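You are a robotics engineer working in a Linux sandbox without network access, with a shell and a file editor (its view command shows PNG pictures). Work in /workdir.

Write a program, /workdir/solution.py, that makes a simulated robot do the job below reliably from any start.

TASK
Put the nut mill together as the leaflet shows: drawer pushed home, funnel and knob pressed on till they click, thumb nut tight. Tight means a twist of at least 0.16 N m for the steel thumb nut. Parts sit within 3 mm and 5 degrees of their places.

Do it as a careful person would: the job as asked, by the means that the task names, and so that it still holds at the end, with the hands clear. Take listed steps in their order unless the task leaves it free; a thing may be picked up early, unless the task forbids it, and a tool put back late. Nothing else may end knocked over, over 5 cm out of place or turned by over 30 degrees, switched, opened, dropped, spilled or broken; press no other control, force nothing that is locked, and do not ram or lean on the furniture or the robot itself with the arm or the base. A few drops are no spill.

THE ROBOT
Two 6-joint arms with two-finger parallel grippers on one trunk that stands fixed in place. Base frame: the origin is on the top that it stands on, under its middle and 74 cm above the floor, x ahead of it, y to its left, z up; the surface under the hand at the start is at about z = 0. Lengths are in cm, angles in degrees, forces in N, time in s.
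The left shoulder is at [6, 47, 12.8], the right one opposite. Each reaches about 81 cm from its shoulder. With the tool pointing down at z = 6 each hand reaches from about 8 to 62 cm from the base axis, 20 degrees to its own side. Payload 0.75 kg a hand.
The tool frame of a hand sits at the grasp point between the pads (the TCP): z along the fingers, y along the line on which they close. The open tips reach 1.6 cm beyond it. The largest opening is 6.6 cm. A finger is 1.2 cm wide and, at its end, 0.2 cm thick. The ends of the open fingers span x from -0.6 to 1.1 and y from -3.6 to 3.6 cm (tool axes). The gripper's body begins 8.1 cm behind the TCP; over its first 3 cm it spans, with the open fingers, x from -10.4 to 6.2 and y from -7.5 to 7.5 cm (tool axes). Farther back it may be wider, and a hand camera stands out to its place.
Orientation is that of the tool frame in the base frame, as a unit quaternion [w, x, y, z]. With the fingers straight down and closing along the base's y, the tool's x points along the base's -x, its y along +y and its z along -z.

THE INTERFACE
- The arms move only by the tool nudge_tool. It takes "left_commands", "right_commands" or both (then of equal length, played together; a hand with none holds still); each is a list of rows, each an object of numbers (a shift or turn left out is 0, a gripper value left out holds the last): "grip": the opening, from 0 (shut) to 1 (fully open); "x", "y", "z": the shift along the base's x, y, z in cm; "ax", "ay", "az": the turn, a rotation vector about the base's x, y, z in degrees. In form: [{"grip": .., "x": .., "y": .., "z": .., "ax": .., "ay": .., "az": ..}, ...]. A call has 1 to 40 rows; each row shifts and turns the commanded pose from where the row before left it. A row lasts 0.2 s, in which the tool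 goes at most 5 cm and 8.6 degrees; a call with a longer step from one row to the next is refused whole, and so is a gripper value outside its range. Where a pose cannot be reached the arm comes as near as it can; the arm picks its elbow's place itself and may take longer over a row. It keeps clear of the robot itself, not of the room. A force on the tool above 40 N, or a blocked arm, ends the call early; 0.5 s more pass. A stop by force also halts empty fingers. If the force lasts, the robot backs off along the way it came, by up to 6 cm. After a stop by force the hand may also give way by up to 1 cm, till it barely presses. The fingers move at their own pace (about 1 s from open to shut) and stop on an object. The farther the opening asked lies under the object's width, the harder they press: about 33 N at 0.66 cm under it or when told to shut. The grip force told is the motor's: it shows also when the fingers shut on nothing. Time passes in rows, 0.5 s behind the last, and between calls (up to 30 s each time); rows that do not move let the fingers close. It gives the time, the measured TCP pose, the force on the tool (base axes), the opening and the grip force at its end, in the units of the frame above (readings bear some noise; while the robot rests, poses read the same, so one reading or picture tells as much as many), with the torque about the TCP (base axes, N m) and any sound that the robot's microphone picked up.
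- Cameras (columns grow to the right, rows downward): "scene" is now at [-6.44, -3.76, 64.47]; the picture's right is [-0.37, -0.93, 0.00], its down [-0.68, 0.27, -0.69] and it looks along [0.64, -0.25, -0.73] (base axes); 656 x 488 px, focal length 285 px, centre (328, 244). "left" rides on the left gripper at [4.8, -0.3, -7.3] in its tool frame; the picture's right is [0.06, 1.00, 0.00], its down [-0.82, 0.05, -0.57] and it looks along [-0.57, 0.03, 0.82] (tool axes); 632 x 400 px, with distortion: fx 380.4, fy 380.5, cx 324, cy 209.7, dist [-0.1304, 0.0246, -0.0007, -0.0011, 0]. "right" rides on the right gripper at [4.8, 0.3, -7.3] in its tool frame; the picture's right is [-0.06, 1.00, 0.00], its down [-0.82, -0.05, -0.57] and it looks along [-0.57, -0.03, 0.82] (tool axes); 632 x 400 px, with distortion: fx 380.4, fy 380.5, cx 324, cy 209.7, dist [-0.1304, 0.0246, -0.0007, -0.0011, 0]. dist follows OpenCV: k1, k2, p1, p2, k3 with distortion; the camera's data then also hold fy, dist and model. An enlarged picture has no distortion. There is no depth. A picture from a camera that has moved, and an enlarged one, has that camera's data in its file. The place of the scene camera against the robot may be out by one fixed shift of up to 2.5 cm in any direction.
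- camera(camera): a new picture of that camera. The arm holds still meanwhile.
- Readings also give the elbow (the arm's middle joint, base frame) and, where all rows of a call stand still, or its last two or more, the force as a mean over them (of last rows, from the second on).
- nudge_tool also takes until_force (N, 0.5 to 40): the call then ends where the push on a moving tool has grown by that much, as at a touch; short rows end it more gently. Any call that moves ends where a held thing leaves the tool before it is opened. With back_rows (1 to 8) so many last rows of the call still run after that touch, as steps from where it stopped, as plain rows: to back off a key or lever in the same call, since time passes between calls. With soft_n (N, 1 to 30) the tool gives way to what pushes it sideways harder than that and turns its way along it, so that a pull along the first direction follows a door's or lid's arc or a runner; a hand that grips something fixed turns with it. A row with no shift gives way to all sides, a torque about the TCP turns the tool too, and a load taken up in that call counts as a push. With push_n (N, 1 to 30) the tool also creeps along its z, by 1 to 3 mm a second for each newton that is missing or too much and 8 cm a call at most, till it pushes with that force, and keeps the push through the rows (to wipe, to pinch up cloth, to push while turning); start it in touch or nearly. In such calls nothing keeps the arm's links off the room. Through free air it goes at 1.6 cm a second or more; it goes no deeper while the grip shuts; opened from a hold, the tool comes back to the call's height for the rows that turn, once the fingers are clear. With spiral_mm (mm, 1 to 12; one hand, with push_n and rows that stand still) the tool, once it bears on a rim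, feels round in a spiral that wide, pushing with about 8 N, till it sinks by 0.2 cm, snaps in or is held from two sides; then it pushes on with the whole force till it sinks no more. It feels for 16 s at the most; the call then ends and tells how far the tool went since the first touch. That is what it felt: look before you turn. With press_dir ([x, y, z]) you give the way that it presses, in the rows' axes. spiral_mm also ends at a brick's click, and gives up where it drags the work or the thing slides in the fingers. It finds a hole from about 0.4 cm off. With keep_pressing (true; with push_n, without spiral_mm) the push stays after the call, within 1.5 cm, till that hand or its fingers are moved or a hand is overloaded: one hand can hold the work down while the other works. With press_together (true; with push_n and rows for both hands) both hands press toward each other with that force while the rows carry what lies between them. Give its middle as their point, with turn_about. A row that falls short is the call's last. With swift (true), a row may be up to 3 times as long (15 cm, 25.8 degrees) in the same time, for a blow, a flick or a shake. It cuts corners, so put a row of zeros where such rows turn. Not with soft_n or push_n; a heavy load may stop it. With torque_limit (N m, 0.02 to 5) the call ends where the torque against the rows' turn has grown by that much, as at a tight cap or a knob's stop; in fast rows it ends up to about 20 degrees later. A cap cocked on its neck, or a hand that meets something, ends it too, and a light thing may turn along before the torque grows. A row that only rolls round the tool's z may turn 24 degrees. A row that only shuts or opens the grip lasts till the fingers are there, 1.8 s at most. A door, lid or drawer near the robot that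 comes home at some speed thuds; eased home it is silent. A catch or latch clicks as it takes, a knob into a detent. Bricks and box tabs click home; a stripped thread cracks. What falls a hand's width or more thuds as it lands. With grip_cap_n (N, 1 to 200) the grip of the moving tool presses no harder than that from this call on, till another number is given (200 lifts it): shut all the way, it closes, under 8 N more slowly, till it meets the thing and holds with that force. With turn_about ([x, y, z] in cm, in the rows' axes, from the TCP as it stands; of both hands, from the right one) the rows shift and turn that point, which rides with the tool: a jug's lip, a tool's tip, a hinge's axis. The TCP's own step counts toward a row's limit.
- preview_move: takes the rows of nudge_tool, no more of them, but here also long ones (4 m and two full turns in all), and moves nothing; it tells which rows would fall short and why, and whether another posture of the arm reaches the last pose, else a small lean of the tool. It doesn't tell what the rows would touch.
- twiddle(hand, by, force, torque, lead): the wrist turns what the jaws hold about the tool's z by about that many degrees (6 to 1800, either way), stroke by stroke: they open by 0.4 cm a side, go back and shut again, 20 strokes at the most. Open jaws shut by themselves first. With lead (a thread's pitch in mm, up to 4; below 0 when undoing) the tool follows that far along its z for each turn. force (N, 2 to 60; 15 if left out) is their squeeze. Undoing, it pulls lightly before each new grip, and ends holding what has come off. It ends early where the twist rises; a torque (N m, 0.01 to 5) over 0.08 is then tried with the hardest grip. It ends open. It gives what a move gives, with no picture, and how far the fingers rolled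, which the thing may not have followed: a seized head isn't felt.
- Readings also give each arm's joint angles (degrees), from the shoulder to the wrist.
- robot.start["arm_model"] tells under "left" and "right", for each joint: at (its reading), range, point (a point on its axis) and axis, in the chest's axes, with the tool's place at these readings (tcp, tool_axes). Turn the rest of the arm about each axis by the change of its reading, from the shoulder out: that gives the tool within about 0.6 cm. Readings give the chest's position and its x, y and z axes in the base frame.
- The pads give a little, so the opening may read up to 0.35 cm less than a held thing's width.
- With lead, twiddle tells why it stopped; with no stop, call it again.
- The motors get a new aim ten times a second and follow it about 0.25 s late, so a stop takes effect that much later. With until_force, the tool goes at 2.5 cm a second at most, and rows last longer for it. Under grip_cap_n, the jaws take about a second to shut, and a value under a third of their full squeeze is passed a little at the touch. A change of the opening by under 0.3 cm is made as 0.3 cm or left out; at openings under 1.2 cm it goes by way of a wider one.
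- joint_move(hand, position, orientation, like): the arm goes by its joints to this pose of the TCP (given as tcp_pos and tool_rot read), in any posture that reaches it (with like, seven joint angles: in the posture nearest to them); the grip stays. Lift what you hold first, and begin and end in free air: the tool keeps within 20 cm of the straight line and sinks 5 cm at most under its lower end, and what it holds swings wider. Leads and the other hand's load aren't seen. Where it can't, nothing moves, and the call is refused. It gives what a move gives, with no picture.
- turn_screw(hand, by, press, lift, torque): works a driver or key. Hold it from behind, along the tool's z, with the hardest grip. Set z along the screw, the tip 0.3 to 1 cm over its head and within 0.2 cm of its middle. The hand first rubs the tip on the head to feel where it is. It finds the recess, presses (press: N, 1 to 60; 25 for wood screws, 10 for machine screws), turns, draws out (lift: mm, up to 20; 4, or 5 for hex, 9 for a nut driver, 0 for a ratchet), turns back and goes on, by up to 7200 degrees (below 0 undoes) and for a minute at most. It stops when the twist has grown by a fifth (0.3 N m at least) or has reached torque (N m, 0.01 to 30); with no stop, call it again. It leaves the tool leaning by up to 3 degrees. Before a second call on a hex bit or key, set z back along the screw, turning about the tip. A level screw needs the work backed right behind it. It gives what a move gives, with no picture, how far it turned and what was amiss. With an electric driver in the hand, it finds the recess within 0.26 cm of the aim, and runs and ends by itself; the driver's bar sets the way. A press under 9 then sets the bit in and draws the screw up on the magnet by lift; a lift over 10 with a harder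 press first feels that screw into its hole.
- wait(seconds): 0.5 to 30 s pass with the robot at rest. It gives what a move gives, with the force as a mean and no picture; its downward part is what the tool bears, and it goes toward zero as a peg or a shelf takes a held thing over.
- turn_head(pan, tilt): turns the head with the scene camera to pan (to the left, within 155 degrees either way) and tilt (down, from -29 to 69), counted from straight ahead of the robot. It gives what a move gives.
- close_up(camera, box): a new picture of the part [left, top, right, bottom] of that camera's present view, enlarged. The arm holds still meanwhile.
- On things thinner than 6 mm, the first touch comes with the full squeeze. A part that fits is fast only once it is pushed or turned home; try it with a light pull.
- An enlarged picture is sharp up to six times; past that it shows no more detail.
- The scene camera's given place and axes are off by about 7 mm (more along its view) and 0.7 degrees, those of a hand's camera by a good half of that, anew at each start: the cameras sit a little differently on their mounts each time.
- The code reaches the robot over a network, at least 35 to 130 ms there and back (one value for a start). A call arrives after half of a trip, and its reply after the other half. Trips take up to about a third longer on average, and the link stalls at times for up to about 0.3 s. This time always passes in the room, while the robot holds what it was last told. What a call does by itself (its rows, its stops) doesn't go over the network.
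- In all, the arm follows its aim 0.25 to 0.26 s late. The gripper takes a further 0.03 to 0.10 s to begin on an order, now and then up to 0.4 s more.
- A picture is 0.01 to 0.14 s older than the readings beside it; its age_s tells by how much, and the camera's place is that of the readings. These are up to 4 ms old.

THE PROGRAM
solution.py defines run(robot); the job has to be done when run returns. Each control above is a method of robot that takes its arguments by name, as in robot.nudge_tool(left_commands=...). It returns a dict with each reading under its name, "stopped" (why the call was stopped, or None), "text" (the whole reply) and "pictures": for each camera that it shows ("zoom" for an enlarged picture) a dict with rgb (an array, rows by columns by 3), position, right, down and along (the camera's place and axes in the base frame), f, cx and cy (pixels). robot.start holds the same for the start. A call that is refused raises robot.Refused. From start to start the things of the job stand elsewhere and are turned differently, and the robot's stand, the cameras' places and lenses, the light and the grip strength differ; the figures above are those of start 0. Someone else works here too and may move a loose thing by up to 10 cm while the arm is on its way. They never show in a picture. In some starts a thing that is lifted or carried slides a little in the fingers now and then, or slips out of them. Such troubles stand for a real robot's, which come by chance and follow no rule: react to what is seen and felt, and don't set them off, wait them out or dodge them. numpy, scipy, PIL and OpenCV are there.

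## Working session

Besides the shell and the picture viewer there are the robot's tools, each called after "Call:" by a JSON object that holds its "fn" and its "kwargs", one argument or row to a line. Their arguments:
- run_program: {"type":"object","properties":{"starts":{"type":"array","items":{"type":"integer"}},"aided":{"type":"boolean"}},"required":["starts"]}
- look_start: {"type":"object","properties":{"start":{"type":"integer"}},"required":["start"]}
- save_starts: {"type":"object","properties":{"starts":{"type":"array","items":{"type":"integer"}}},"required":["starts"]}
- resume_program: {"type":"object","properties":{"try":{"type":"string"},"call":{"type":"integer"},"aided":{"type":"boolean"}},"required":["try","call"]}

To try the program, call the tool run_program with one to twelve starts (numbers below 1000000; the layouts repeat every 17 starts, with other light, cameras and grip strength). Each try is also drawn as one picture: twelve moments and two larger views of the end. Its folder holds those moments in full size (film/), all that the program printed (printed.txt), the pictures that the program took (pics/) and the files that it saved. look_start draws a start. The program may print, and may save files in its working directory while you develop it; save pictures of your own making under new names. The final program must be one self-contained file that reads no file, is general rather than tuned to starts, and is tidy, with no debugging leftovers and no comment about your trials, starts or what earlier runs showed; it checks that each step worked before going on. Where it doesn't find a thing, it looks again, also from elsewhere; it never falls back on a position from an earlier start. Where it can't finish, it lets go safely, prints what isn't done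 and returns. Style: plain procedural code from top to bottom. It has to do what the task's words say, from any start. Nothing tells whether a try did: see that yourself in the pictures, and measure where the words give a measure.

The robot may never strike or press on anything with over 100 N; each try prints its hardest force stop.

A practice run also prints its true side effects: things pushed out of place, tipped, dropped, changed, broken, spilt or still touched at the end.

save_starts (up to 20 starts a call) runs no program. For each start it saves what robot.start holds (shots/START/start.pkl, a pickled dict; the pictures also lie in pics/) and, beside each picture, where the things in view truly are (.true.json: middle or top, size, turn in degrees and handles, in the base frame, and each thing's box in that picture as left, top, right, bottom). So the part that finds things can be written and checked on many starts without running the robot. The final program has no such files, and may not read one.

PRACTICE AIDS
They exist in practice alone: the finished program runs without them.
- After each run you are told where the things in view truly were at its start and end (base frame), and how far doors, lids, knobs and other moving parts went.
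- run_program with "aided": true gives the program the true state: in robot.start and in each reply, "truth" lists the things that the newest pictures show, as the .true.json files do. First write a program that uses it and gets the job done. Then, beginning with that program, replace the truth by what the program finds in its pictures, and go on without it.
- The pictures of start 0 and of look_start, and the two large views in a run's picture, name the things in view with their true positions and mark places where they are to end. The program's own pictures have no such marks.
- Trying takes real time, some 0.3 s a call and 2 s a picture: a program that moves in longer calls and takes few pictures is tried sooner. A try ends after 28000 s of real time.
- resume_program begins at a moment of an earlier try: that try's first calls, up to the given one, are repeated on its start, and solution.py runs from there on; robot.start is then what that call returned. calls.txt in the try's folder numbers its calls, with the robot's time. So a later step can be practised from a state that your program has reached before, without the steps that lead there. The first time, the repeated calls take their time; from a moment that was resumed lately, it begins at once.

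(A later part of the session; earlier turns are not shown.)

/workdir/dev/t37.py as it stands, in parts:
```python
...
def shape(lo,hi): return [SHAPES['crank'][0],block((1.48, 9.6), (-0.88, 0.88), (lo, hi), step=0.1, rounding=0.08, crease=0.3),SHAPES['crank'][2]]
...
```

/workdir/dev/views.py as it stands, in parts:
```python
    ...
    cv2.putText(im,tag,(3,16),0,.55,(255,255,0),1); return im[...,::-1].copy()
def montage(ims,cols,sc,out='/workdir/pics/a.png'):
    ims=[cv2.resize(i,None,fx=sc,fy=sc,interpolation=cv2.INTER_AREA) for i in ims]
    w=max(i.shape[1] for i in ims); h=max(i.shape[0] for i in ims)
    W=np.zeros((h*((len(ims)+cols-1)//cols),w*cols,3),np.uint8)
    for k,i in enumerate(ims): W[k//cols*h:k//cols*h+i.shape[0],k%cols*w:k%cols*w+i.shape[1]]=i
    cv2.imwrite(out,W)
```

Call:
{"fn": "run_program", "kwargs": {
  "starts": [272,273,274,275,276,277,278,279,280,281,282,283]
}}

```text
start 272: the program ran to its end; ended at 1091 s after 643 calls; force stops 0; side effects: none; picture: runs/077_start272/film.png
truly, at the start (base frame, cm): red mill body middle [33.6, -17.5, 9.2], turned -94.0 degrees; wooden mill drawer middle [28.9, 3.2, 2.3], turned -100.0 degrees; toothed ring middle [47.5, 10.5, 1.5], turned -2.0 degrees; brass bush middle [32.3, 13.6, 0.5], turned -131.0 degrees; grinding cone middle [37.2, 14.9, 4.3], turned -84.0 degrees; iron crank middle [25.3, -36.6, 1.1], turned -56.0 degrees; black washer middle [43.5, -4.6, 0.4], turned -29.0 degrees; cream feed funnel middle [40.2, -34.2, 3.2], turned 100.0 degrees; wooden crank knob middle [39.2, -48.6, 1.6], turned 163.0 degrees; steel thumb nut middle [19.1, -26.2, 0.8], turned -89.0 degrees; green hopper lid middle [29.5, 23.0, 1.6], turned 90.0 degrees; leaflet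 middle [61.5, -15.8, 13.3], turned -89.0 degrees; hopper middle [44.5, 33.0, 3.9], turned 90.0 degrees; green portion slide middle [29.5, 35.3, 1.6], turned 0.0 degrees; steel spout middle [38.7, 42.7, 2.0], turned 90.0 degrees; long sleeve middle [46.0, 46.5, 5.6], turned 90.0 degrees
truly, at the end (base frame, cm): red mill body middle [33.6, -17.5, 9.2], turned -94.0 degrees; wooden mill drawer middle [35.6, -17.7, 3.7], turned -94.0 degrees; toothed ring middle [37.5, -17.8, 9.0], turned -94.0 degrees; grinding cone middle [37.5, -17.8, 12.0], turned 176.0 degrees; iron crank middle [37.2, -21.9, 15.8], turned -94.0 degrees; black washer middle [37.6, -17.8, 16.8], turned 0.0 degrees; cream feed funnel middle [37.5, -17.8, 10.7], turned 97.0 degrees; wooden crank knob middle [36.9, -26.4, 16.9], turned -151.0 degrees; steel thumb nut middle [37.5, -17.8, 18.0], turned -112.0 degrees; long sleeve middle [46.0, 46.5, 5.6], turned 90.0 degrees; steel spout middle [38.7, 42.7, 2.0], turned 90.0 degrees; filler base middle [27.5, 55.5, 8.7], turned -90.0 degrees; green portion slide middle [29.5, 35.3, 1.6], turned 0.0 degrees; hopper middle [44.5, 33.0, 3.9], turned 90.0 degrees; peg board middle [46.0, 55.5, 1.5], turned -90.0 degrees; leaflet middle [61.8, 55.5, 13.3], turned -90.0 degrees
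The nut mill is assembled.

start 273: the program ran to its end; ended at 1147 s after 702 calls; force stops 0; side effects: none; picture: runs/077_start273/film.png
truly, at the start (base frame, cm): red mill body middle [32.1, -17.0, 9.2], turned -90.0 degrees; wooden mill drawer middle [18.5, 2.3, 2.3], turned -122.0 degrees; toothed ring middle [49.3, 12.0, 1.5], turned 171.0 degrees; brass bush middle [39.4, 0.1, 0.5], turned 114.0 degrees; grinding cone middle [14.8, -10.9, 4.3], turned 179.0 degrees; iron crank middle [46.9, -15.4, 1.1], turned 89.0 degrees; black washer middle [4.2, -32.4, 0.4], turned 139.0 degrees; cream feed funnel middle [36.5, -33.2, 3.2], turned 90.0 degrees; wooden crank knob middle [33.3, -48.2, 1.6], turned -88.0 degrees; steel thumb nut middle [11.8, -16.8, 0.8], turned 129.0 degrees; long sleeve middle [46.0, 46.5, 5.6], turned 90.0 degrees; steel spout middle [38.7, 42.7, 2.0], turned 90.0 degrees; hopper middle [44.5, 33.0, 3.9], turned 90.0 degrees; peg board middle [46.0, 55.5, 1.5], turned -90.0 degrees; green portion slide middle [29.5, 35.3, 1.6], turned 0.0 degrees; long sleeve middle [46.0, 64.5, 5.6], turned 90.0 degrees
truly, at the end (base frame, cm): red mill body middle [32.1, -17.0, 9.2], turned -90.0 degrees; wooden mill drawer middle [34.1, -17.0, 3.7], turned -90.0 degrees; toothed ring middle [36.0, -17.0, 9.0], turned 90.0 degrees; brass bush middle [36.0, -17.0, 7.2], turned -12.0 degrees; grinding cone middle [36.0, -17.0, 12.0], turned 180.0 degrees; iron crank middle [36.0, -21.1, 15.8], turned -90.0 degrees; black washer middle [36.1, -17.0, 16.8], turned 113.0 degrees; cream feed funnel middle [36.0, -17.0, 10.7], turned 90.0 degrees; wooden crank knob middle [36.0, -25.6, 16.9], turned -60.0 degrees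; steel thumb nut middle [36.0, -17.0, 18.0], turned 104.0 degrees; long sleeve middle [46.0, 46.5, 5.6], turned 90.0 degrees; steel spout middle [38.7, 42.7, 2.0], turned 90.0 degrees; filler base middle [27.5, 55.5, 8.7], turned -90.0 degrees; green portion slide middle [29.5, 35.3, 1.6], turned 0.0 degrees; hopper middle [44.5, 33.0, 3.9], turned 90.0 degrees; long sleeve middle [46.0, 64.5, 5.6], turned 90.0 degrees
The nut mill is assembled.

start 274: the program ran to its end; ended at 1135 s after 692 calls; force stops 0; side effects: none; picture: runs/077_start274/film.png
truly, at the start (base frame, cm): red mill body middle [32.1, -16.2, 9.2], turned -93.0 degrees; wooden mill drawer middle [15.1, 4.4, 2.3], turned 177.0 degrees; toothed ring middle [38.3, 11.2, 1.5], turned 21.0 degrees; brass bush middle [46.4, -11.1, 0.5], turned 135.0 degrees; grinding cone middle [46.0, 16.8, 4.3], turned 15.0 degrees; iron crank middle [21.3, -34.1, 1.1], turned 97.0 degrees; black washer middle [35.8, -0.2, 0.4], turned -89.0 degrees; cream feed funnel middle [42.8, -37.7, 3.2], turned -164.0 degrees; wooden crank knob middle [11.5, -15.2, 1.6], turned 119.0 degrees; steel thumb nut middle [33.7, -49.4, 0.8], turned -30.0 degrees; green hopper lid middle [29.5, 23.0, 1.6], turned 90.0 degrees; hopper middle [44.5, 33.0, 3.9], turned 90.0 degrees; leaflet middle [61.4, -20.8, 13.3], turned -90.0 degrees; green portion slide middle [29.5, 35.3, 1.6], turned 0.0 degrees; steel spout middle [38.7, 42.7, 2.0], turned 90.0 degrees; long sleeve middle [46.0, 46.5, 5.6], turned 90.0 degrees
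truly, at the end (base frame, cm): red mill body middle [32.1, -16.2, 9.2], turned -93.0 degrees; wooden mill drawer middle [34.1, -16.4, 3.7], turned -93.0 degrees; toothed ring middle [36.0, -16.4, 9.0], turned -93.0 degrees; brass bush middle [36.0, -16.4, 7.2], turned 160.0 degrees; grinding cone middle [36.0, -16.3, 12.0], turned -92.0 degrees; iron crank middle [35.9, -20.5, 15.8], turned -92.0 degrees; black washer middle [36.0, -16.4, 16.8], turned -102.0 degrees; cream feed funnel middle [36.0, -16.4, 10.7], turned -153.0 degrees; wooden crank knob middle [35.7, -25.0, 16.9], turned -110.0 degrees; steel thumb nut middle [36.0, -16.4, 18.0], turned 30.0 degrees; long sleeve middle [46.0, 46.5, 5.6], turned 90.0 degrees; steel spout middle [38.7, 42.7, 2.0], turned 90.0 degrees; green portion slide middle [29.5, 35.3, 1.6], turned 0.0 degrees; hopper middle [44.5, 33.0, 3.9], turned 90.0 degrees; filler base middle [27.5, 55.5, 8.7], turned -90.0 degrees; green hopper lid middle [29.5, 23.0, 1.6], turned 90.0 degrees
Trying again: the knob is not where it was.
Trying again: the knob needs another hold.
The nut mill is assembled.

start 275: the program ran to its end; ended at 1123 s after 693 calls; force stops 0; side effects: none; picture: runs/077_start275/film.png
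truly, at the start (base frame, cm): red mill body middle [31.7, -15.1, 9.2], turned -78.0 degrees; wooden mill drawer middle [21.6, 5.3, 2.3], turned 49.0 degrees; toothed ring middle [36.8, 1.3, 1.5], turned -167.0 degrees; brass bush middle [40.7, 8.7, 0.5], turned -11.0 degrees; grinding cone middle [35.5, 11.0, 4.3], turned 12.0 degrees; iron crank middle [22.4, -32.4, 1.1], turned 95.0 degrees; black washer middle [14.4, -35.4, 0.4], turned -5.0 degrees; cream feed funnel middle [37.5, -37.4, 3.2], turned -7.0 degrees; wooden crank knob middle [24.2, -41.9, 1.6], turned 138.0 degrees; steel thumb nut middle [12.5, -22.4, 0.8], turned -167.0 degrees; long sleeve middle [46.0, 46.5, 5.6], turned 90.0 degrees; steel spout middle [38.7, 42.7, 2.0], turned 90.0 degrees; hopper middle [44.5, 33.0, 3.9], turned 90.0 degrees; long sleeve middle [46.0, 64.5, 5.6], turned 90.0 degrees; peg board middle [46.0, 55.5, 1.5], turned -90.0 degrees; leaflet middle [61.8, 55.5, 13.3], turned -90.0 degrees
truly, at the end (base frame, cm): red mill body middle [31.7, -15.0, 9.2], turned -78.0 degrees; wooden mill drawer middle [33.7, -14.7, 3.7], turned -78.0 degrees; toothed ring middle [35.6, -14.2, 9.0], turned -78.0 degrees; brass bush middle [35.5, -14.2, 7.2], turned 22.0 degrees; grinding cone middle [35.6, -14.2, 12.0], turned 12.0 degrees; iron crank middle [36.4, -18.2, 15.8], turned -78.0 degrees; black washer middle [35.6, -14.3, 16.8], turned 23.0 degrees; cream feed funnel middle [35.6, -14.2, 10.7], turned -2.0 degrees; wooden crank knob middle [37.4, -22.7, 16.9], turned 141.0 degrees; steel thumb nut middle [35.6, -14.2, 18.0], turned -169.0 degrees; long sleeve middle [46.0, 46.5, 5.6], turned 90.0 degrees; steel spout middle [38.7, 42.7, 2.0], turned 90.0 degrees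; filler base middle [27.5, 55.5, 8.7], turned -90.0 degrees; green portion slide middle [29.5, 35.3, 1.6], turned 0.0 degrees; hopper middle [44.5, 33.0, 3.9], turned 90.0 degrees; long sleeve middle [46.0, 64.5, 5.6], turned 90.0 degrees
Trying again: the nut is not where it was.
The nut mill is assembled.

start 276: the program ran to its end; ended at 1566 s after 1048 calls; force stops 0; side effects: none; picture: runs/077_start276/film.png
truly, at the start (base frame, cm): red mill body middle [33.5, -16.0, 9.2], turned -88.0 degrees; wooden mill drawer middle [29.6, -0.5, 2.3], turned -90.0 degrees; toothed ring middle [44.5, -0.1, 1.5], turned 130.0 degrees; brass bush middle [33.0, 8.3, 0.5], turned -160.0 degrees; grinding cone middle [43.5, 13.2, 4.3], turned -122.0 degrees; iron crank middle [37.4, -48.8, 1.1], turned 1.0 degrees; black washer middle [46.2, -29.2, 0.4], turned 152.0 degrees; cream feed funnel middle [34.6, -37.3, 3.2], turned 106.0 degrees; wooden crank knob middle [13.3, -32.3, 1.6], turned -89.0 degrees; steel thumb nut middle [18.2, -27.5, 0.8], turned 20.0 degrees; green hopper lid middle [29.5, 23.0, 1.6], turned 90.0 degrees; hopper middle [44.5, 33.0, 3.9], turned 90.0 degrees; leaflet middle [61.2, -19.4, 13.3], turned -90.0 degrees; green portion slide middle [29.5, 35.3, 1.6], turned 0.0 degrees; steel spout middle [38.7, 42.7, 2.0], turned 90.0 degrees
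truly, at the end (base frame, cm): red mill body middle [33.4, -16.0, 9.2], turned -89.0 degrees; wooden mill drawer middle [35.4, -15.9, 3.7], turned -89.0 degrees; toothed ring middle [37.3, -15.9, 9.0], turned 94.0 degrees; brass bush middle [37.3, -15.9, 7.2], turned 137.0 degrees; grinding cone middle [37.3, -15.9, 12.0], turned -178.0 degrees; iron crank middle [37.5, -20.0, 15.8], turned -88.0 degrees; black washer middle [37.4, -16.0, 16.8], turned -151.0 degrees; cream feed funnel middle [37.3, -15.9, 10.7], turned 124.0 degrees; wooden crank knob middle [37.7, -24.5, 16.9], turned -135.0 degrees; steel thumb nut middle [37.3, -15.9, 18.0], turned 1.0 degrees; long sleeve middle [46.0, 46.5, 5.6], turned 90.0 degrees; steel spout middle [38.7, 42.7, 2.0], turned 90.0 degrees; filler base middle [27.5, 55.5, 8.7], turned -90.0 degrees; green portion slide middle [29.5, 35.3, 1.6], turned 0.0 degrees; hopper middle [44.5, 33.0, 3.9], turned 90.0 degrees; peg board middle [46.0, 55.5, 1.5], turned -90.0 degrees
Trying again: the right arm was stopped: stopped in row 6 (right hand): the held thing left the tool; the commanded pose is now the measured one.
Trying again: the ring does not go on.
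Trying again: the crank is not where it was.
The nut mill is assembled.

start 277: the program ran to its end; ended at 1100 s after 699 calls; force stops 0; side effects: none; picture: runs/077_start277/film.png
truly, at the start (base frame, cm): red mill body middle [30.8, -16.1, 9.2], turned -88.0 degrees; wooden mill drawer middle [35.7, 0.6, 2.3], turned -94.0 degrees; toothed ring middle [22.4, 12.0, 1.5], turned 11.0 degrees; grinding cone middle [35.4, 11.2, 4.3], turned 16.0 degrees; iron crank middle [34.3, -51.3, 1.1], turned 162.0 degrees; black washer middle [9.6, -25.9, 0.4], turned 43.0 degrees; cream feed funnel middle [38.9, -39.9, 3.2], turned 99.0 degrees; wooden crank knob middle [25.6, -35.6, 1.6], turned -14.0 degrees; steel thumb nut middle [24.9, -28.0, 0.8], turned 144.0 degrees; long sleeve middle [46.0, 46.5, 5.6], turned 90.0 degrees; steel spout middle [38.7, 42.7, 2.0], turned 90.0 degrees; hopper middle [44.5, 33.0, 3.9], turned 90.0 degrees; peg board middle [46.0, 55.5, 1.5], turned -90.0 degrees; green portion slide middle [29.5, 35.3, 1.6], turned 0.0 degrees; long sleeve middle [46.0, 64.5, 5.6], turned 90.0 degrees; filler base middle [27.5, 55.5, 8.7], turned -90.0 degrees
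truly, at the end (base frame, cm): red mill body middle [30.8, -16.1, 9.2], turned -88.0 degrees; wooden mill drawer middle [32.8, -16.0, 3.7], turned -88.0 degrees; toothed ring middle [34.7, -16.0, 9.0], turned -88.0 degrees; brass bush middle [34.7, -16.0, 7.2], turned 78.0 degrees; grinding cone middle [34.7, -16.0, 12.0], turned -179.0 degrees; iron crank middle [34.8, -20.1, 15.8], turned -89.0 degrees; black washer middle [34.8, -16.0, 16.8], turned 20.0 degrees; cream feed funnel middle [34.7, -16.0, 10.7], turned 121.0 degrees; wooden crank knob middle [34.9, -24.6, 16.9], turned -4.0 degrees; steel thumb nut middle [34.7, -16.0, 18.0], turned -152.0 degrees; long sleeve middle [46.0, 46.5, 5.6], turned 90.0 degrees; steel spout middle [38.7, 42.7, 2.0], turned 90.0 degrees; filler base middle [27.5, 55.5, 8.7], turned -90.0 degrees; green portion slide middle [29.5, 35.3, 1.6], turned 0.0 degrees; hopper middle [44.5, 33.0, 3.9], turned 90.0 degrees; long sleeve middle [46.0, 64.5, 5.6], turned 90.0 degrees
The nut mill is assembled.

start 278: the program ran to its end; ended at 1140 s after 670 calls; force stops 0; side effects: none; picture: runs/077_start278/film.png
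truly, at the start (base frame, cm): red mill body middle [26.6, -17.6, 9.2], turned -94.0 degrees; wooden mill drawer middle [20.2, -0.1, 2.3], turned 87.0 degrees; toothed ring middle [37.7, -0.6, 1.5], turned -41.0 degrees; grinding cone middle [30.2, 10.0, 4.3], turned 104.0 degrees; iron crank middle [20.8, -39.1, 1.1], turned 161.0 degrees; black washer middle [12.5, -31.0, 0.4], turned -46.0 degrees; cream feed funnel middle [36.0, -38.5, 3.2], turned 71.0 degrees; wooden crank knob middle [6.7, -21.9, 1.6], turned 51.0 degrees; steel thumb nut middle [23.8, -32.1, 0.8], turned -74.0 degrees; long sleeve middle [41.0, 46.5, 5.6], turned 90.0 degrees; steel spout middle [33.7, 42.7, 2.0], turned 90.0 degrees; hopper middle [39.5, 33.0, 3.9], turned 90.0 degrees; peg board middle [41.0, 55.5, 1.5], turned -90.0 degrees; leaflet middle [56.9, 55.5, 13.3], turned -90.0 degrees; long sleeve middle [41.0, 64.5, 5.6], turned 90.0 degrees; green portion slide middle [24.5, 35.3, 1.6], turned 0.0 degrees
truly, at the end (base frame, cm): red mill body middle [26.6, -17.6, 9.2], turned -94.0 degrees; wooden mill drawer middle [28.6, -17.8, 3.7], turned -94.0 degrees; toothed ring middle [30.5, -17.9, 9.0], turned -94.0 degrees; brass bush middle [30.5, -17.9, 7.2], turned 22.0 degrees; grinding cone middle [30.5, -17.9, 12.0], turned -92.0 degrees; iron crank middle [30.3, -22.0, 15.8], turned -92.0 degrees; black washer middle [30.5, -17.9, 16.8], turned -79.0 degrees; cream feed funnel middle [30.5, -17.9, 10.7], turned 83.0 degrees; wooden crank knob middle [30.1, -26.5, 16.9], turned -5.0 degrees; steel thumb nut middle [30.5, -17.9, 18.0], turned -17.0 degrees; long sleeve middle [41.0, 46.5, 5.6], turned 90.0 degrees; steel spout middle [33.7, 42.7, 2.0], turned 90.0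 degrees; hopper middle [39.5, 33.0, 3.9], turned 90.0 degrees; green portion slide middle [24.5, 35.3, 1.6], turned 0.0 degrees; filler base middle [22.5, 55.5, 8.7], turned -90.0 degrees; peg board middle [41.0, 55.5, 1.5], turned -90.0 degrees
Trying again: the bush is not in the hand.
Trying again: the cone needs another hold.
Trying again: the cone needs another hold.
The nut mill is assembled.

start 279: the program ran to its end; ended at 1078 s after 669 calls; force stops 0; side effects: none; picture: runs/077_start279/film.png
truly, at the start (base frame, cm): red mill body middle [28.8, -19.7, 9.2], turned -97.0 degrees; wooden mill drawer middle [16.5, 6.7, 2.3], turned -116.0 degrees; toothed ring middle [38.2, -5.1, 1.5], turned -91.0 degrees; brass bush middle [40.7, 1.4, 0.5], turned -5.0 degrees; grinding cone middle [42.6, 10.0, 4.3], turned 33.0 degrees; iron crank middle [30.5, -50.0, 1.1], turned -105.0 degrees; black washer middle [27.1, -35.0, 0.4], turned 88.0 degrees; cream feed funnel middle [42.7, -41.1, 3.2], turned -82.0 degrees; wooden crank knob middle [12.0, -31.4, 1.6], turned 161.0 degrees; steel thumb nut middle [16.0, -7.6, 0.8], turned -100.0 degrees; long sleeve middle [46.0, 46.5, 5.6], turned 90.0 degrees; steel spout middle [38.7, 42.7, 2.0], turned 90.0 degrees; hopper middle [44.5, 33.0, 3.9], turned 90.0 degrees; peg board middle [46.0, 55.5, 1.5], turned -90.0 degrees; green portion slide middle [29.5, 35.3, 1.6], turned 0.0 degrees; long sleeve middle [46.0, 64.5, 5.6], turned 90.0 degrees
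truly, at the end (base frame, cm): red mill body middle [28.8, -19.7, 9.2], turned -97.0 degrees; wooden mill drawer middle [30.7, -20.0, 3.7], turned -97.0 degrees; toothed ring middle [32.7, -20.2, 9.0], turned -97.0 degrees; brass bush middle [32.7, -20.1, 7.2], turned -21.0 degrees; grinding cone middle [32.7, -20.2, 12.0], turned -6.0 degrees; iron crank middle [32.3, -24.3, 15.8], turned -96.0 degrees; black washer middle [32.7, -20.2, 16.8], turned 110.0 degrees; cream feed funnel middle [32.7, -20.2, 10.7], turned -6.0 degrees; wooden crank knob middle [31.8, -28.8, 16.9], turned 104.0 degrees; steel thumb nut middle [32.7, -20.2, 18.0], turned -140.0 degrees; long sleeve middle [46.0, 46.5, 5.6], turned 90.0 degrees; steel spout middle [38.7, 42.7, 2.0], turned 90.0 degrees; filler base middle [27.5, 55.5, 8.7], turned -90.0 degrees; green portion slide middle [29.5, 35.3, 1.6], turned 0.0 degrees; hopper middle [44.5, 33.0, 3.9], turned 90.0 degrees; long sleeve middle [46.0, 64.5, 5.6], turned 90.0 degrees
Trying again: the funnel is not in the hand.
The nut mill is assembled.

start 280: the program ran to its end; ended at 1058 s after 659 calls; force stops 0; side effects: none; picture: runs/077_start280/film.png
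truly, at the start (base frame, cm): red mill body middle [28.8, -13.3, 9.2], turned -87.0 degrees; wooden mill drawer middle [16.2, 4.5, 2.3], turned 95.0 degrees; toothed ring middle [32.1, 1.0, 1.5], turned 83.0 degrees; brass bush middle [16.4, 14.5, 0.5], turned 53.0 degrees; grinding cone middle [30.2, 9.4, 4.3], turned 39.0 degrees; iron crank middle [27.1, -28.8, 1.1], turned -90.0 degrees; black washer middle [25.2, -40.2, 0.4], turned 157.0 degrees; cream feed funnel middle [38.5, -35.8, 3.2], turned 111.0 degrees; wooden crank knob middle [9.7, -15.4, 1.6], turned 137.0 degrees; steel thumb nut middle [8.1, -31.3, 0.8], turned 116.0 degrees; long sleeve middle [41.0, 46.5, 5.6], turned 90.0 degrees; steel spout middle [33.7, 42.7, 2.0], turned 90.0 degrees; hopper middle [39.5, 33.0, 3.9], turned 90.0 degrees; peg board middle [41.0, 55.5, 1.5], turned -90.0 degrees; leaflet middle [56.9, 55.5, 13.3], turned -90.0 degrees; long sleeve middle [41.0, 64.5, 5.6], turned 90.0 degrees
truly, at the end (base frame, cm): red mill body middle [28.8, -13.3, 9.2], turned -87.0 degrees; wooden mill drawer middle [30.7, -13.3, 3.7], turned -87.0 degrees; toothed ring middle [32.7, -13.2, 9.0], turned 92.0 degrees; grinding cone middle [32.7, -13.1, 12.0], turned 3.0 degrees; iron crank middle [32.9, -17.3, 15.8], turned -87.0 degrees; black washer middle [32.7, -13.2, 16.8], turned -148.0 degrees; cream feed funnel middle [32.7, -13.1, 10.7], turned 112.0 degrees; wooden crank knob middle [33.2, -21.8, 16.9], turned 109.0 degrees; steel thumb nut middle [32.7, -13.1, 18.0], turned 100.0 degrees; long sleeve middle [41.0, 46.5, 5.6], turned 90.0 degrees; steel spout middle [33.7, 42.7, 2.0], turned 90.0 degrees; hopper middle [39.5, 33.0, 3.9], turned 90.0 degrees; green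 portion slide middle [24.5, 35.3, 1.6], turned 0.0 degrees; long sleeve middle [41.0, 64.5, 5.6], turned 90.0 degrees; filler base middle [22.5, 55.5, 8.7], turned -90.0 degrees; peg board middle [41.0, 55.5, 1.5], turned -90.0 degrees
Trying again: the bush is not where it was.
The nut mill is assembled.

start 281: the program ran to its end; ended at 1334 s after 841 calls; force stops 0; side effects: none; picture: runs/077_start281/film.png
truly, at the start (base frame, cm): red mill body middle [34.4, -21.2, 9.2], turned -99.0 degrees; wooden mill drawer middle [28.5, 0.4, 2.3], turned 46.0 degrees; toothed ring middle [44.7, -5.1, 1.5], turned -103.0 degrees; grinding cone middle [41.1, 10.5, 4.3], turned -83.0 degrees; iron crank middle [29.8, -37.3, 1.1], turned -9.0 degrees; black washer middle [19.6, -12.5, 0.4], turned -86.0 degrees; cream feed funnel middle [43.0, -39.7, 3.2], turned 92.0 degrees; wooden crank knob middle [18.1, -32.8, 1.6], turned -126.0 degrees; steel thumb nut middle [18.2, -26.6, 0.8], turned -147.0 degrees; long sleeve middle [46.0, 41.5, 5.6], turned 90.0 degrees; long sleeve middle [46.0, 59.5, 5.6], turned 90.0 degrees; steel spout middle [38.7, 37.7, 2.0], turned 90.0 degrees; peg board middle [46.0, 50.5, 1.5], turned -90.0 degrees; filler base middle [27.5, 50.5, 8.7], turned -90.0 degrees; leaflet middle [61.9, 50.5, 13.3], turned -90.0 degrees; hopper middle [44.5, 28.0, 3.9], turned 90.0 degrees
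truly, at the end (base frame, cm): red mill body middle [34.4, -21.3, 9.2], turned -100.0 degrees; wooden mill drawer middle [36.3, -21.6, 3.7], turned -100.0 degrees; toothed ring middle [38.2, -22.0, 9.0], turned 80.0 degrees; grinding cone middle [38.2, -21.9, 12.0], turned 169.0 degrees; iron crank middle [37.5, -26.0, 15.8], turned -101.0 degrees; black washer middle [38.3, -22.0, 16.8], turned -117.0 degrees; cream feed funnel middle [38.2, -21.9, 10.7], turned 85.0 degrees; wooden crank knob middle [36.6, -30.4, 16.9], turned -124.0 degrees; steel thumb nut middle [38.2, -21.9, 18.0], turned -177.0 degrees; long sleeve middle [46.0, 41.5, 5.6], turned 90.0 degrees; filler base middle [27.5, 50.5, 8.7], turned -90.0 degrees; steel spout middle [38.7, 37.7, 2.0], turned 90.0 degrees; long sleeve middle [46.0, 59.5, 5.6], turned 90.0 degrees; green portion slide middle [29.5, 30.3, 1.6], turned 0.0 degrees; peg board middle [46.0, 50.5, 1.5], turned -90.0 degrees; hopper middle [44.5, 28.0, 3.9], turned 90.0 degrees
Trying again: the ring cannot be fitted as it sits in the hand.
The nut mill is assembled.

start 282: the program ran to its end; ended at 982 s after 608 calls; force stops 0; side effects: none; picture: runs/077_start282/film.png
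truly, at the start (base frame, cm): red mill body middle [31.4, -18.1, 9.2], turned -91.0 degrees; wooden mill drawer middle [21.8, 6.4, 2.3], turned -27.0 degrees; toothed ring middle [42.6, 14.2, 1.5], turned 177.0 degrees; brass bush middle [45.9, -18.4, 0.5], turned 56.0 degrees; grinding cone middle [37.3, -5.0, 4.3], turned 0.0 degrees; iron crank middle [46.8, -47.4, 1.1], turned -71.0 degrees; black washer middle [21.7, -50.0, 0.4], turned 48.0 degrees; cream feed funnel middle [44.6, -33.3, 3.2], turned 90.0 degrees; wooden crank knob middle [27.5, -43.2, 1.6], turned 78.0 degrees; steel thumb nut middle [33.1, -34.7, 0.8], turned -26.0 degrees; long sleeve middle [46.0, 46.5, 5.6], turned 90.0 degrees; steel spout middle [38.7, 42.7, 2.0], turned 90.0 degrees; hopper middle [44.5, 33.0, 3.9], turned 90.0 degrees; long sleeve middle [46.0, 64.5, 5.6], turned 90.0 degrees; peg board middle [46.0, 55.5, 1.5], turned -90.0 degrees; green portion slide middle [29.5, 35.3, 1.6], turned 0.0 degrees
truly, at the end (base frame, cm): red mill body middle [31.4, -18.1, 9.2], turned -91.0 degrees; wooden mill drawer middle [33.3, -18.1, 3.7], turned -91.0 degrees; toothed ring middle [35.3, -18.2, 9.0], turned 89.0 degrees; brass bush middle [35.3, -18.2, 7.2], turned 12.0 degrees; grinding cone middle [35.3, -18.2, 12.0], turned -1.0 degrees; iron crank middle [35.3, -22.3, 15.8], turned -91.0 degrees; black washer middle [35.3, -18.2, 16.8], turned 102.0 degrees; cream feed funnel middle [35.3, -18.2, 10.7], turned 133.0 degrees; wooden crank knob middle [35.2, -26.8, 16.9], turned 86.0 degrees; steel thumb nut middle [35.3, -18.2, 18.0], turned -1.0 degrees; long sleeve middle [46.0, 46.5, 5.6], turned 90.0 degrees; steel spout middle [38.7, 42.7, 2.0], turned 90.0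 degrees; filler base middle [27.5, 55.5, 8.7], turned -90.0 degrees; green portion slide middle [29.5, 35.3, 1.6], turned 0.0 degrees; hopper middle [44.5, 33.0, 3.9], turned 90.0 degrees; long sleeve middle [46.0, 64.5, 5.6], turned 90.0 degrees
Trying again: the bush is not in the hand.
The nut mill is assembled.

start 283: the program ran to its end; ended at 1078 s after 650 calls; force stops 0; side effects: none; picture: runs/077_start283/film.png
truly, at the start (base frame, cm): red mill body middle [31.3, -10.2, 9.2], turned -77.0 degrees; wooden mill drawer middle [20.3, 9.6, 2.3], turned -99.0 degrees; toothed ring middle [46.9, 9.3, 1.5], turned -10.0 degrees; grinding cone middle [39.4, 9.3, 4.3], turned 45.0 degrees; iron crank middle [29.1, -31.7, 1.1], turned 28.0 degrees; black washer middle [25.1, -40.5, 0.4], turned -119.0 degrees; cream feed funnel middle [44.4, -31.0, 3.2], turned 91.0 degrees; wooden crank knob middle [18.5, -29.9, 1.6], turned -22.0 degrees; steel thumb nut middle [44.5, -42.3, 0.8], turned -38.0 degrees; long sleeve middle [46.0, 46.5, 5.6], turned 90.0 degrees; steel spout middle [38.7, 42.7, 2.0], turned 90.0 degrees; hopper middle [44.5, 33.0, 3.9], turned 90.0 degrees; peg board middle [46.0, 55.5, 1.5], turned -90.0 degrees; long sleeve middle [46.0, 64.5, 5.6], turned 90.0 degrees; green portion slide middle [29.5, 35.3, 1.6], turned 0.0 degrees; filler base middle [27.5, 55.5, 8.7], turned -90.0 degrees
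truly, at the end (base frame, cm): red mill body middle [31.3, -10.2, 9.2], turned -77.0 degrees; wooden mill drawer middle [33.3, -9.9, 3.7], turned -77.0 degrees; toothed ring middle [35.1, -9.4, 9.0], turned -77.0 degrees; brass bush middle [35.2, -9.3, 7.2], turned -61.0 degrees; grinding cone middle [35.2, -9.3, 12.0], turned -77.0 degrees; iron crank middle [36.2, -13.3, 15.8], turned -77.0 degrees; black washer middle [35.2, -9.4, 16.8], turned -73.0 degrees; cream feed funnel middle [35.2, -9.3, 10.7], turned 120.0 degrees; wooden crank knob middle [37.2, -17.7, 16.9], turned -42.0 degrees; steel thumb nut middle [35.2, -9.3, 18.0], turned 13.0 degrees; long sleeve middle [46.0, 46.5, 5.6], turned 90.0 degrees; steel spout middle [38.7, 42.7, 2.0], turned 90.0 degrees; filler base middle [27.5, 55.5, 8.7], turned -90.0 degrees; green portion slide middle [29.5, 35.3, 1.6], turned 0.0 degrees; hopper middle [44.5, 33.0, 3.9], turned 90.0 degrees; long sleeve middle [46.0, 64.5, 5.6], turned 90.0 degrees
Trying again: the ring needs another hold.
The nut mill is assembled.
```

```bash
cd /workdir; python3 - <<'E'
import cv2,numpy as np
ims=[]
for s in range(272,284):
    im=cv2.imread('runs/077_start%d/film.png'%s); h=im.shape[0]
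    f=cv2.imread(sorted(__import__('glob').glob('runs/077_start%d/film/*'%s))[-1]); f=cv2.resize(f,(400,298),interpolation=cv2.INTER_AREA)
    cv2.putText(f,str(s),(4,20),0,.7,(0,255,255),2); ims.append(f)
cv2.imwrite('pics/a.png',np.vstack([np.hstack(ims[i:i+4]) for i in (0,4,8)]))
E
md5sum solution.py final_e.py runs/077_start283/solution.py; grep -n "open(\|pickle\|truth\|DBG\|import " solution.py; grep -n "#" solution.py | grep -v -- "-----" | cut -c1-130
```

```text
a6d9944bf9aa301e102050c892471c91  solution.py
a6d9944bf9aa301e102050c892471c91  final_e.py
a6d9944bf9aa301e102050c892471c91  runs/077_start283/solution.py
6:import itertools
7:from collections import defaultdict
8:from types import SimpleNamespace
10:import cv2
11:import numpy as np
12:from scipy import ndimage
13:from scipy.optimize import least_squares
14:from scipy.spatial import KDTree
15:from scipy.spatial.transform import Rotation
91:# An edge sample is a row: point, tangent, the normals of the two faces that meet
92:# there, the radius of the rounding, and its weights as an outline and as a crease.
430:# The mill's frame lies on the table under the shaft, with x toward the mill's back.
443:LEDGES = np.array([[(-10.2, 0, 1.36), (4.8, 7.5, 0)], [(0, 0, 7.47), (5.8, 6.0, 0)]])  # middle and half size
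470:# Per part, in the leaflet's order: its place on the mill and the turn after which it looks the same
471:# (0 if it is round). Then three heights above its place: where it clears the shaft or pin, where
472:# it enters its close fit, and below which it is surely in that fit.
485:# The attitudes in which a part lies still once it has tipped over, and a roll from which it falls back on its base.
595:# Where the round parts are taken across: the height, their width there and how far the tips go past it.
666:# Angles are waist, shoulder, elbow, forearm roll, wrist pitch and wrist roll. The motors' readings
667:# are off by arm.offsets, which is measured on the mill; all poses here are the true ones.
675:WELL_BENT = 42.0  # an elbow that is nearly straight may snap through and lock
676:FOLDED = 157.0  # an arm that is bent farther would meet itself
698:# A picture that shows too little can also make a computation fail.
1826:    if name == 'cone':  # it may slide a long way, down to its square head
```

View /workdir/pics/a.png

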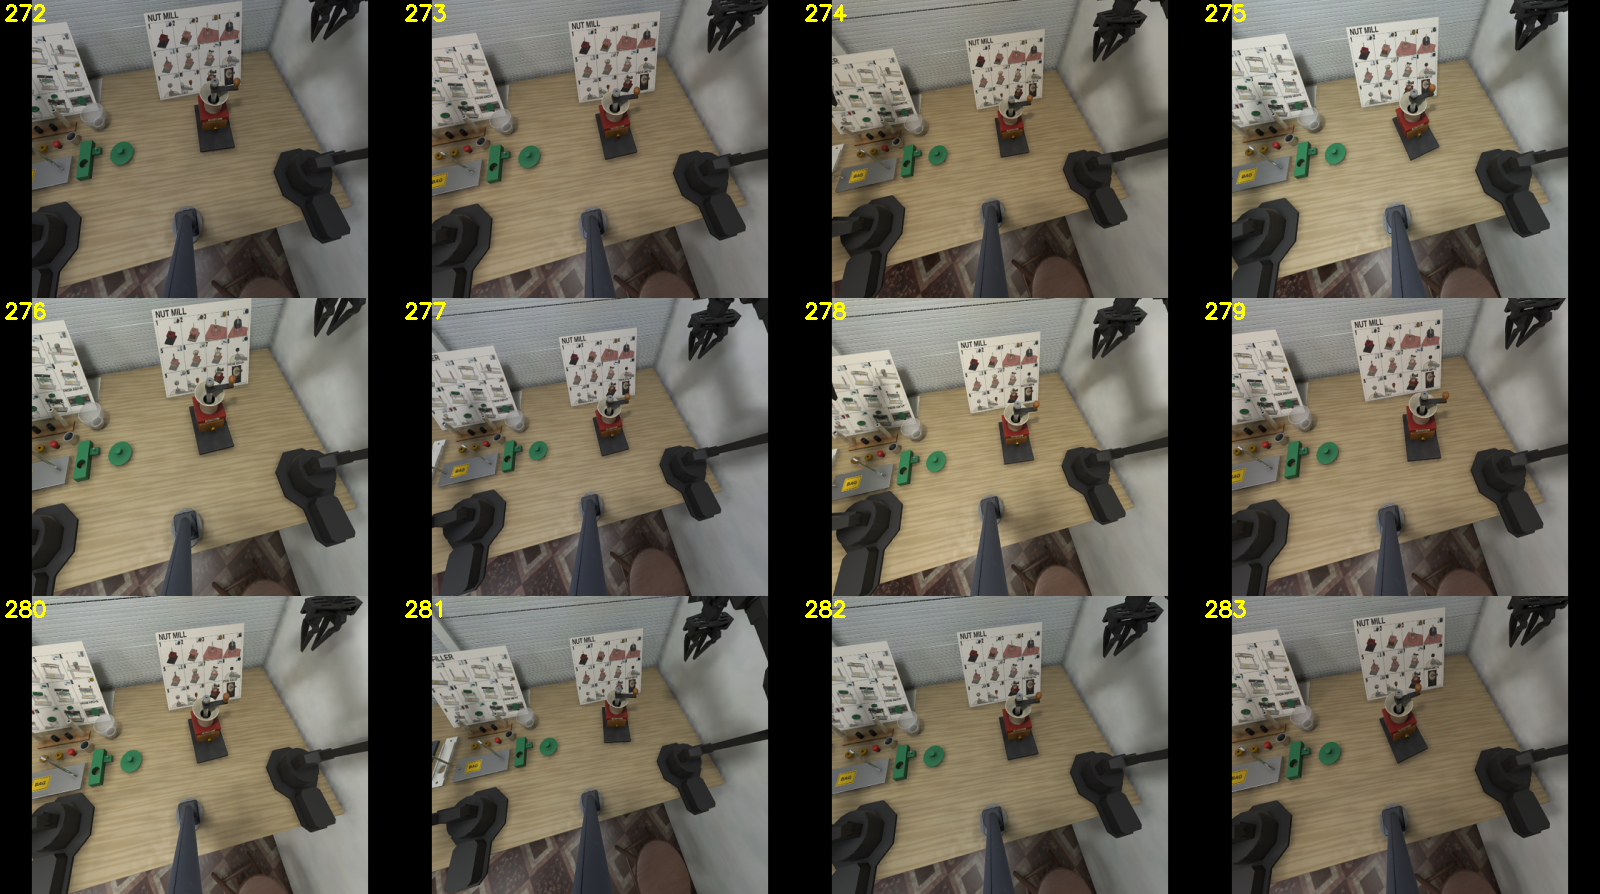

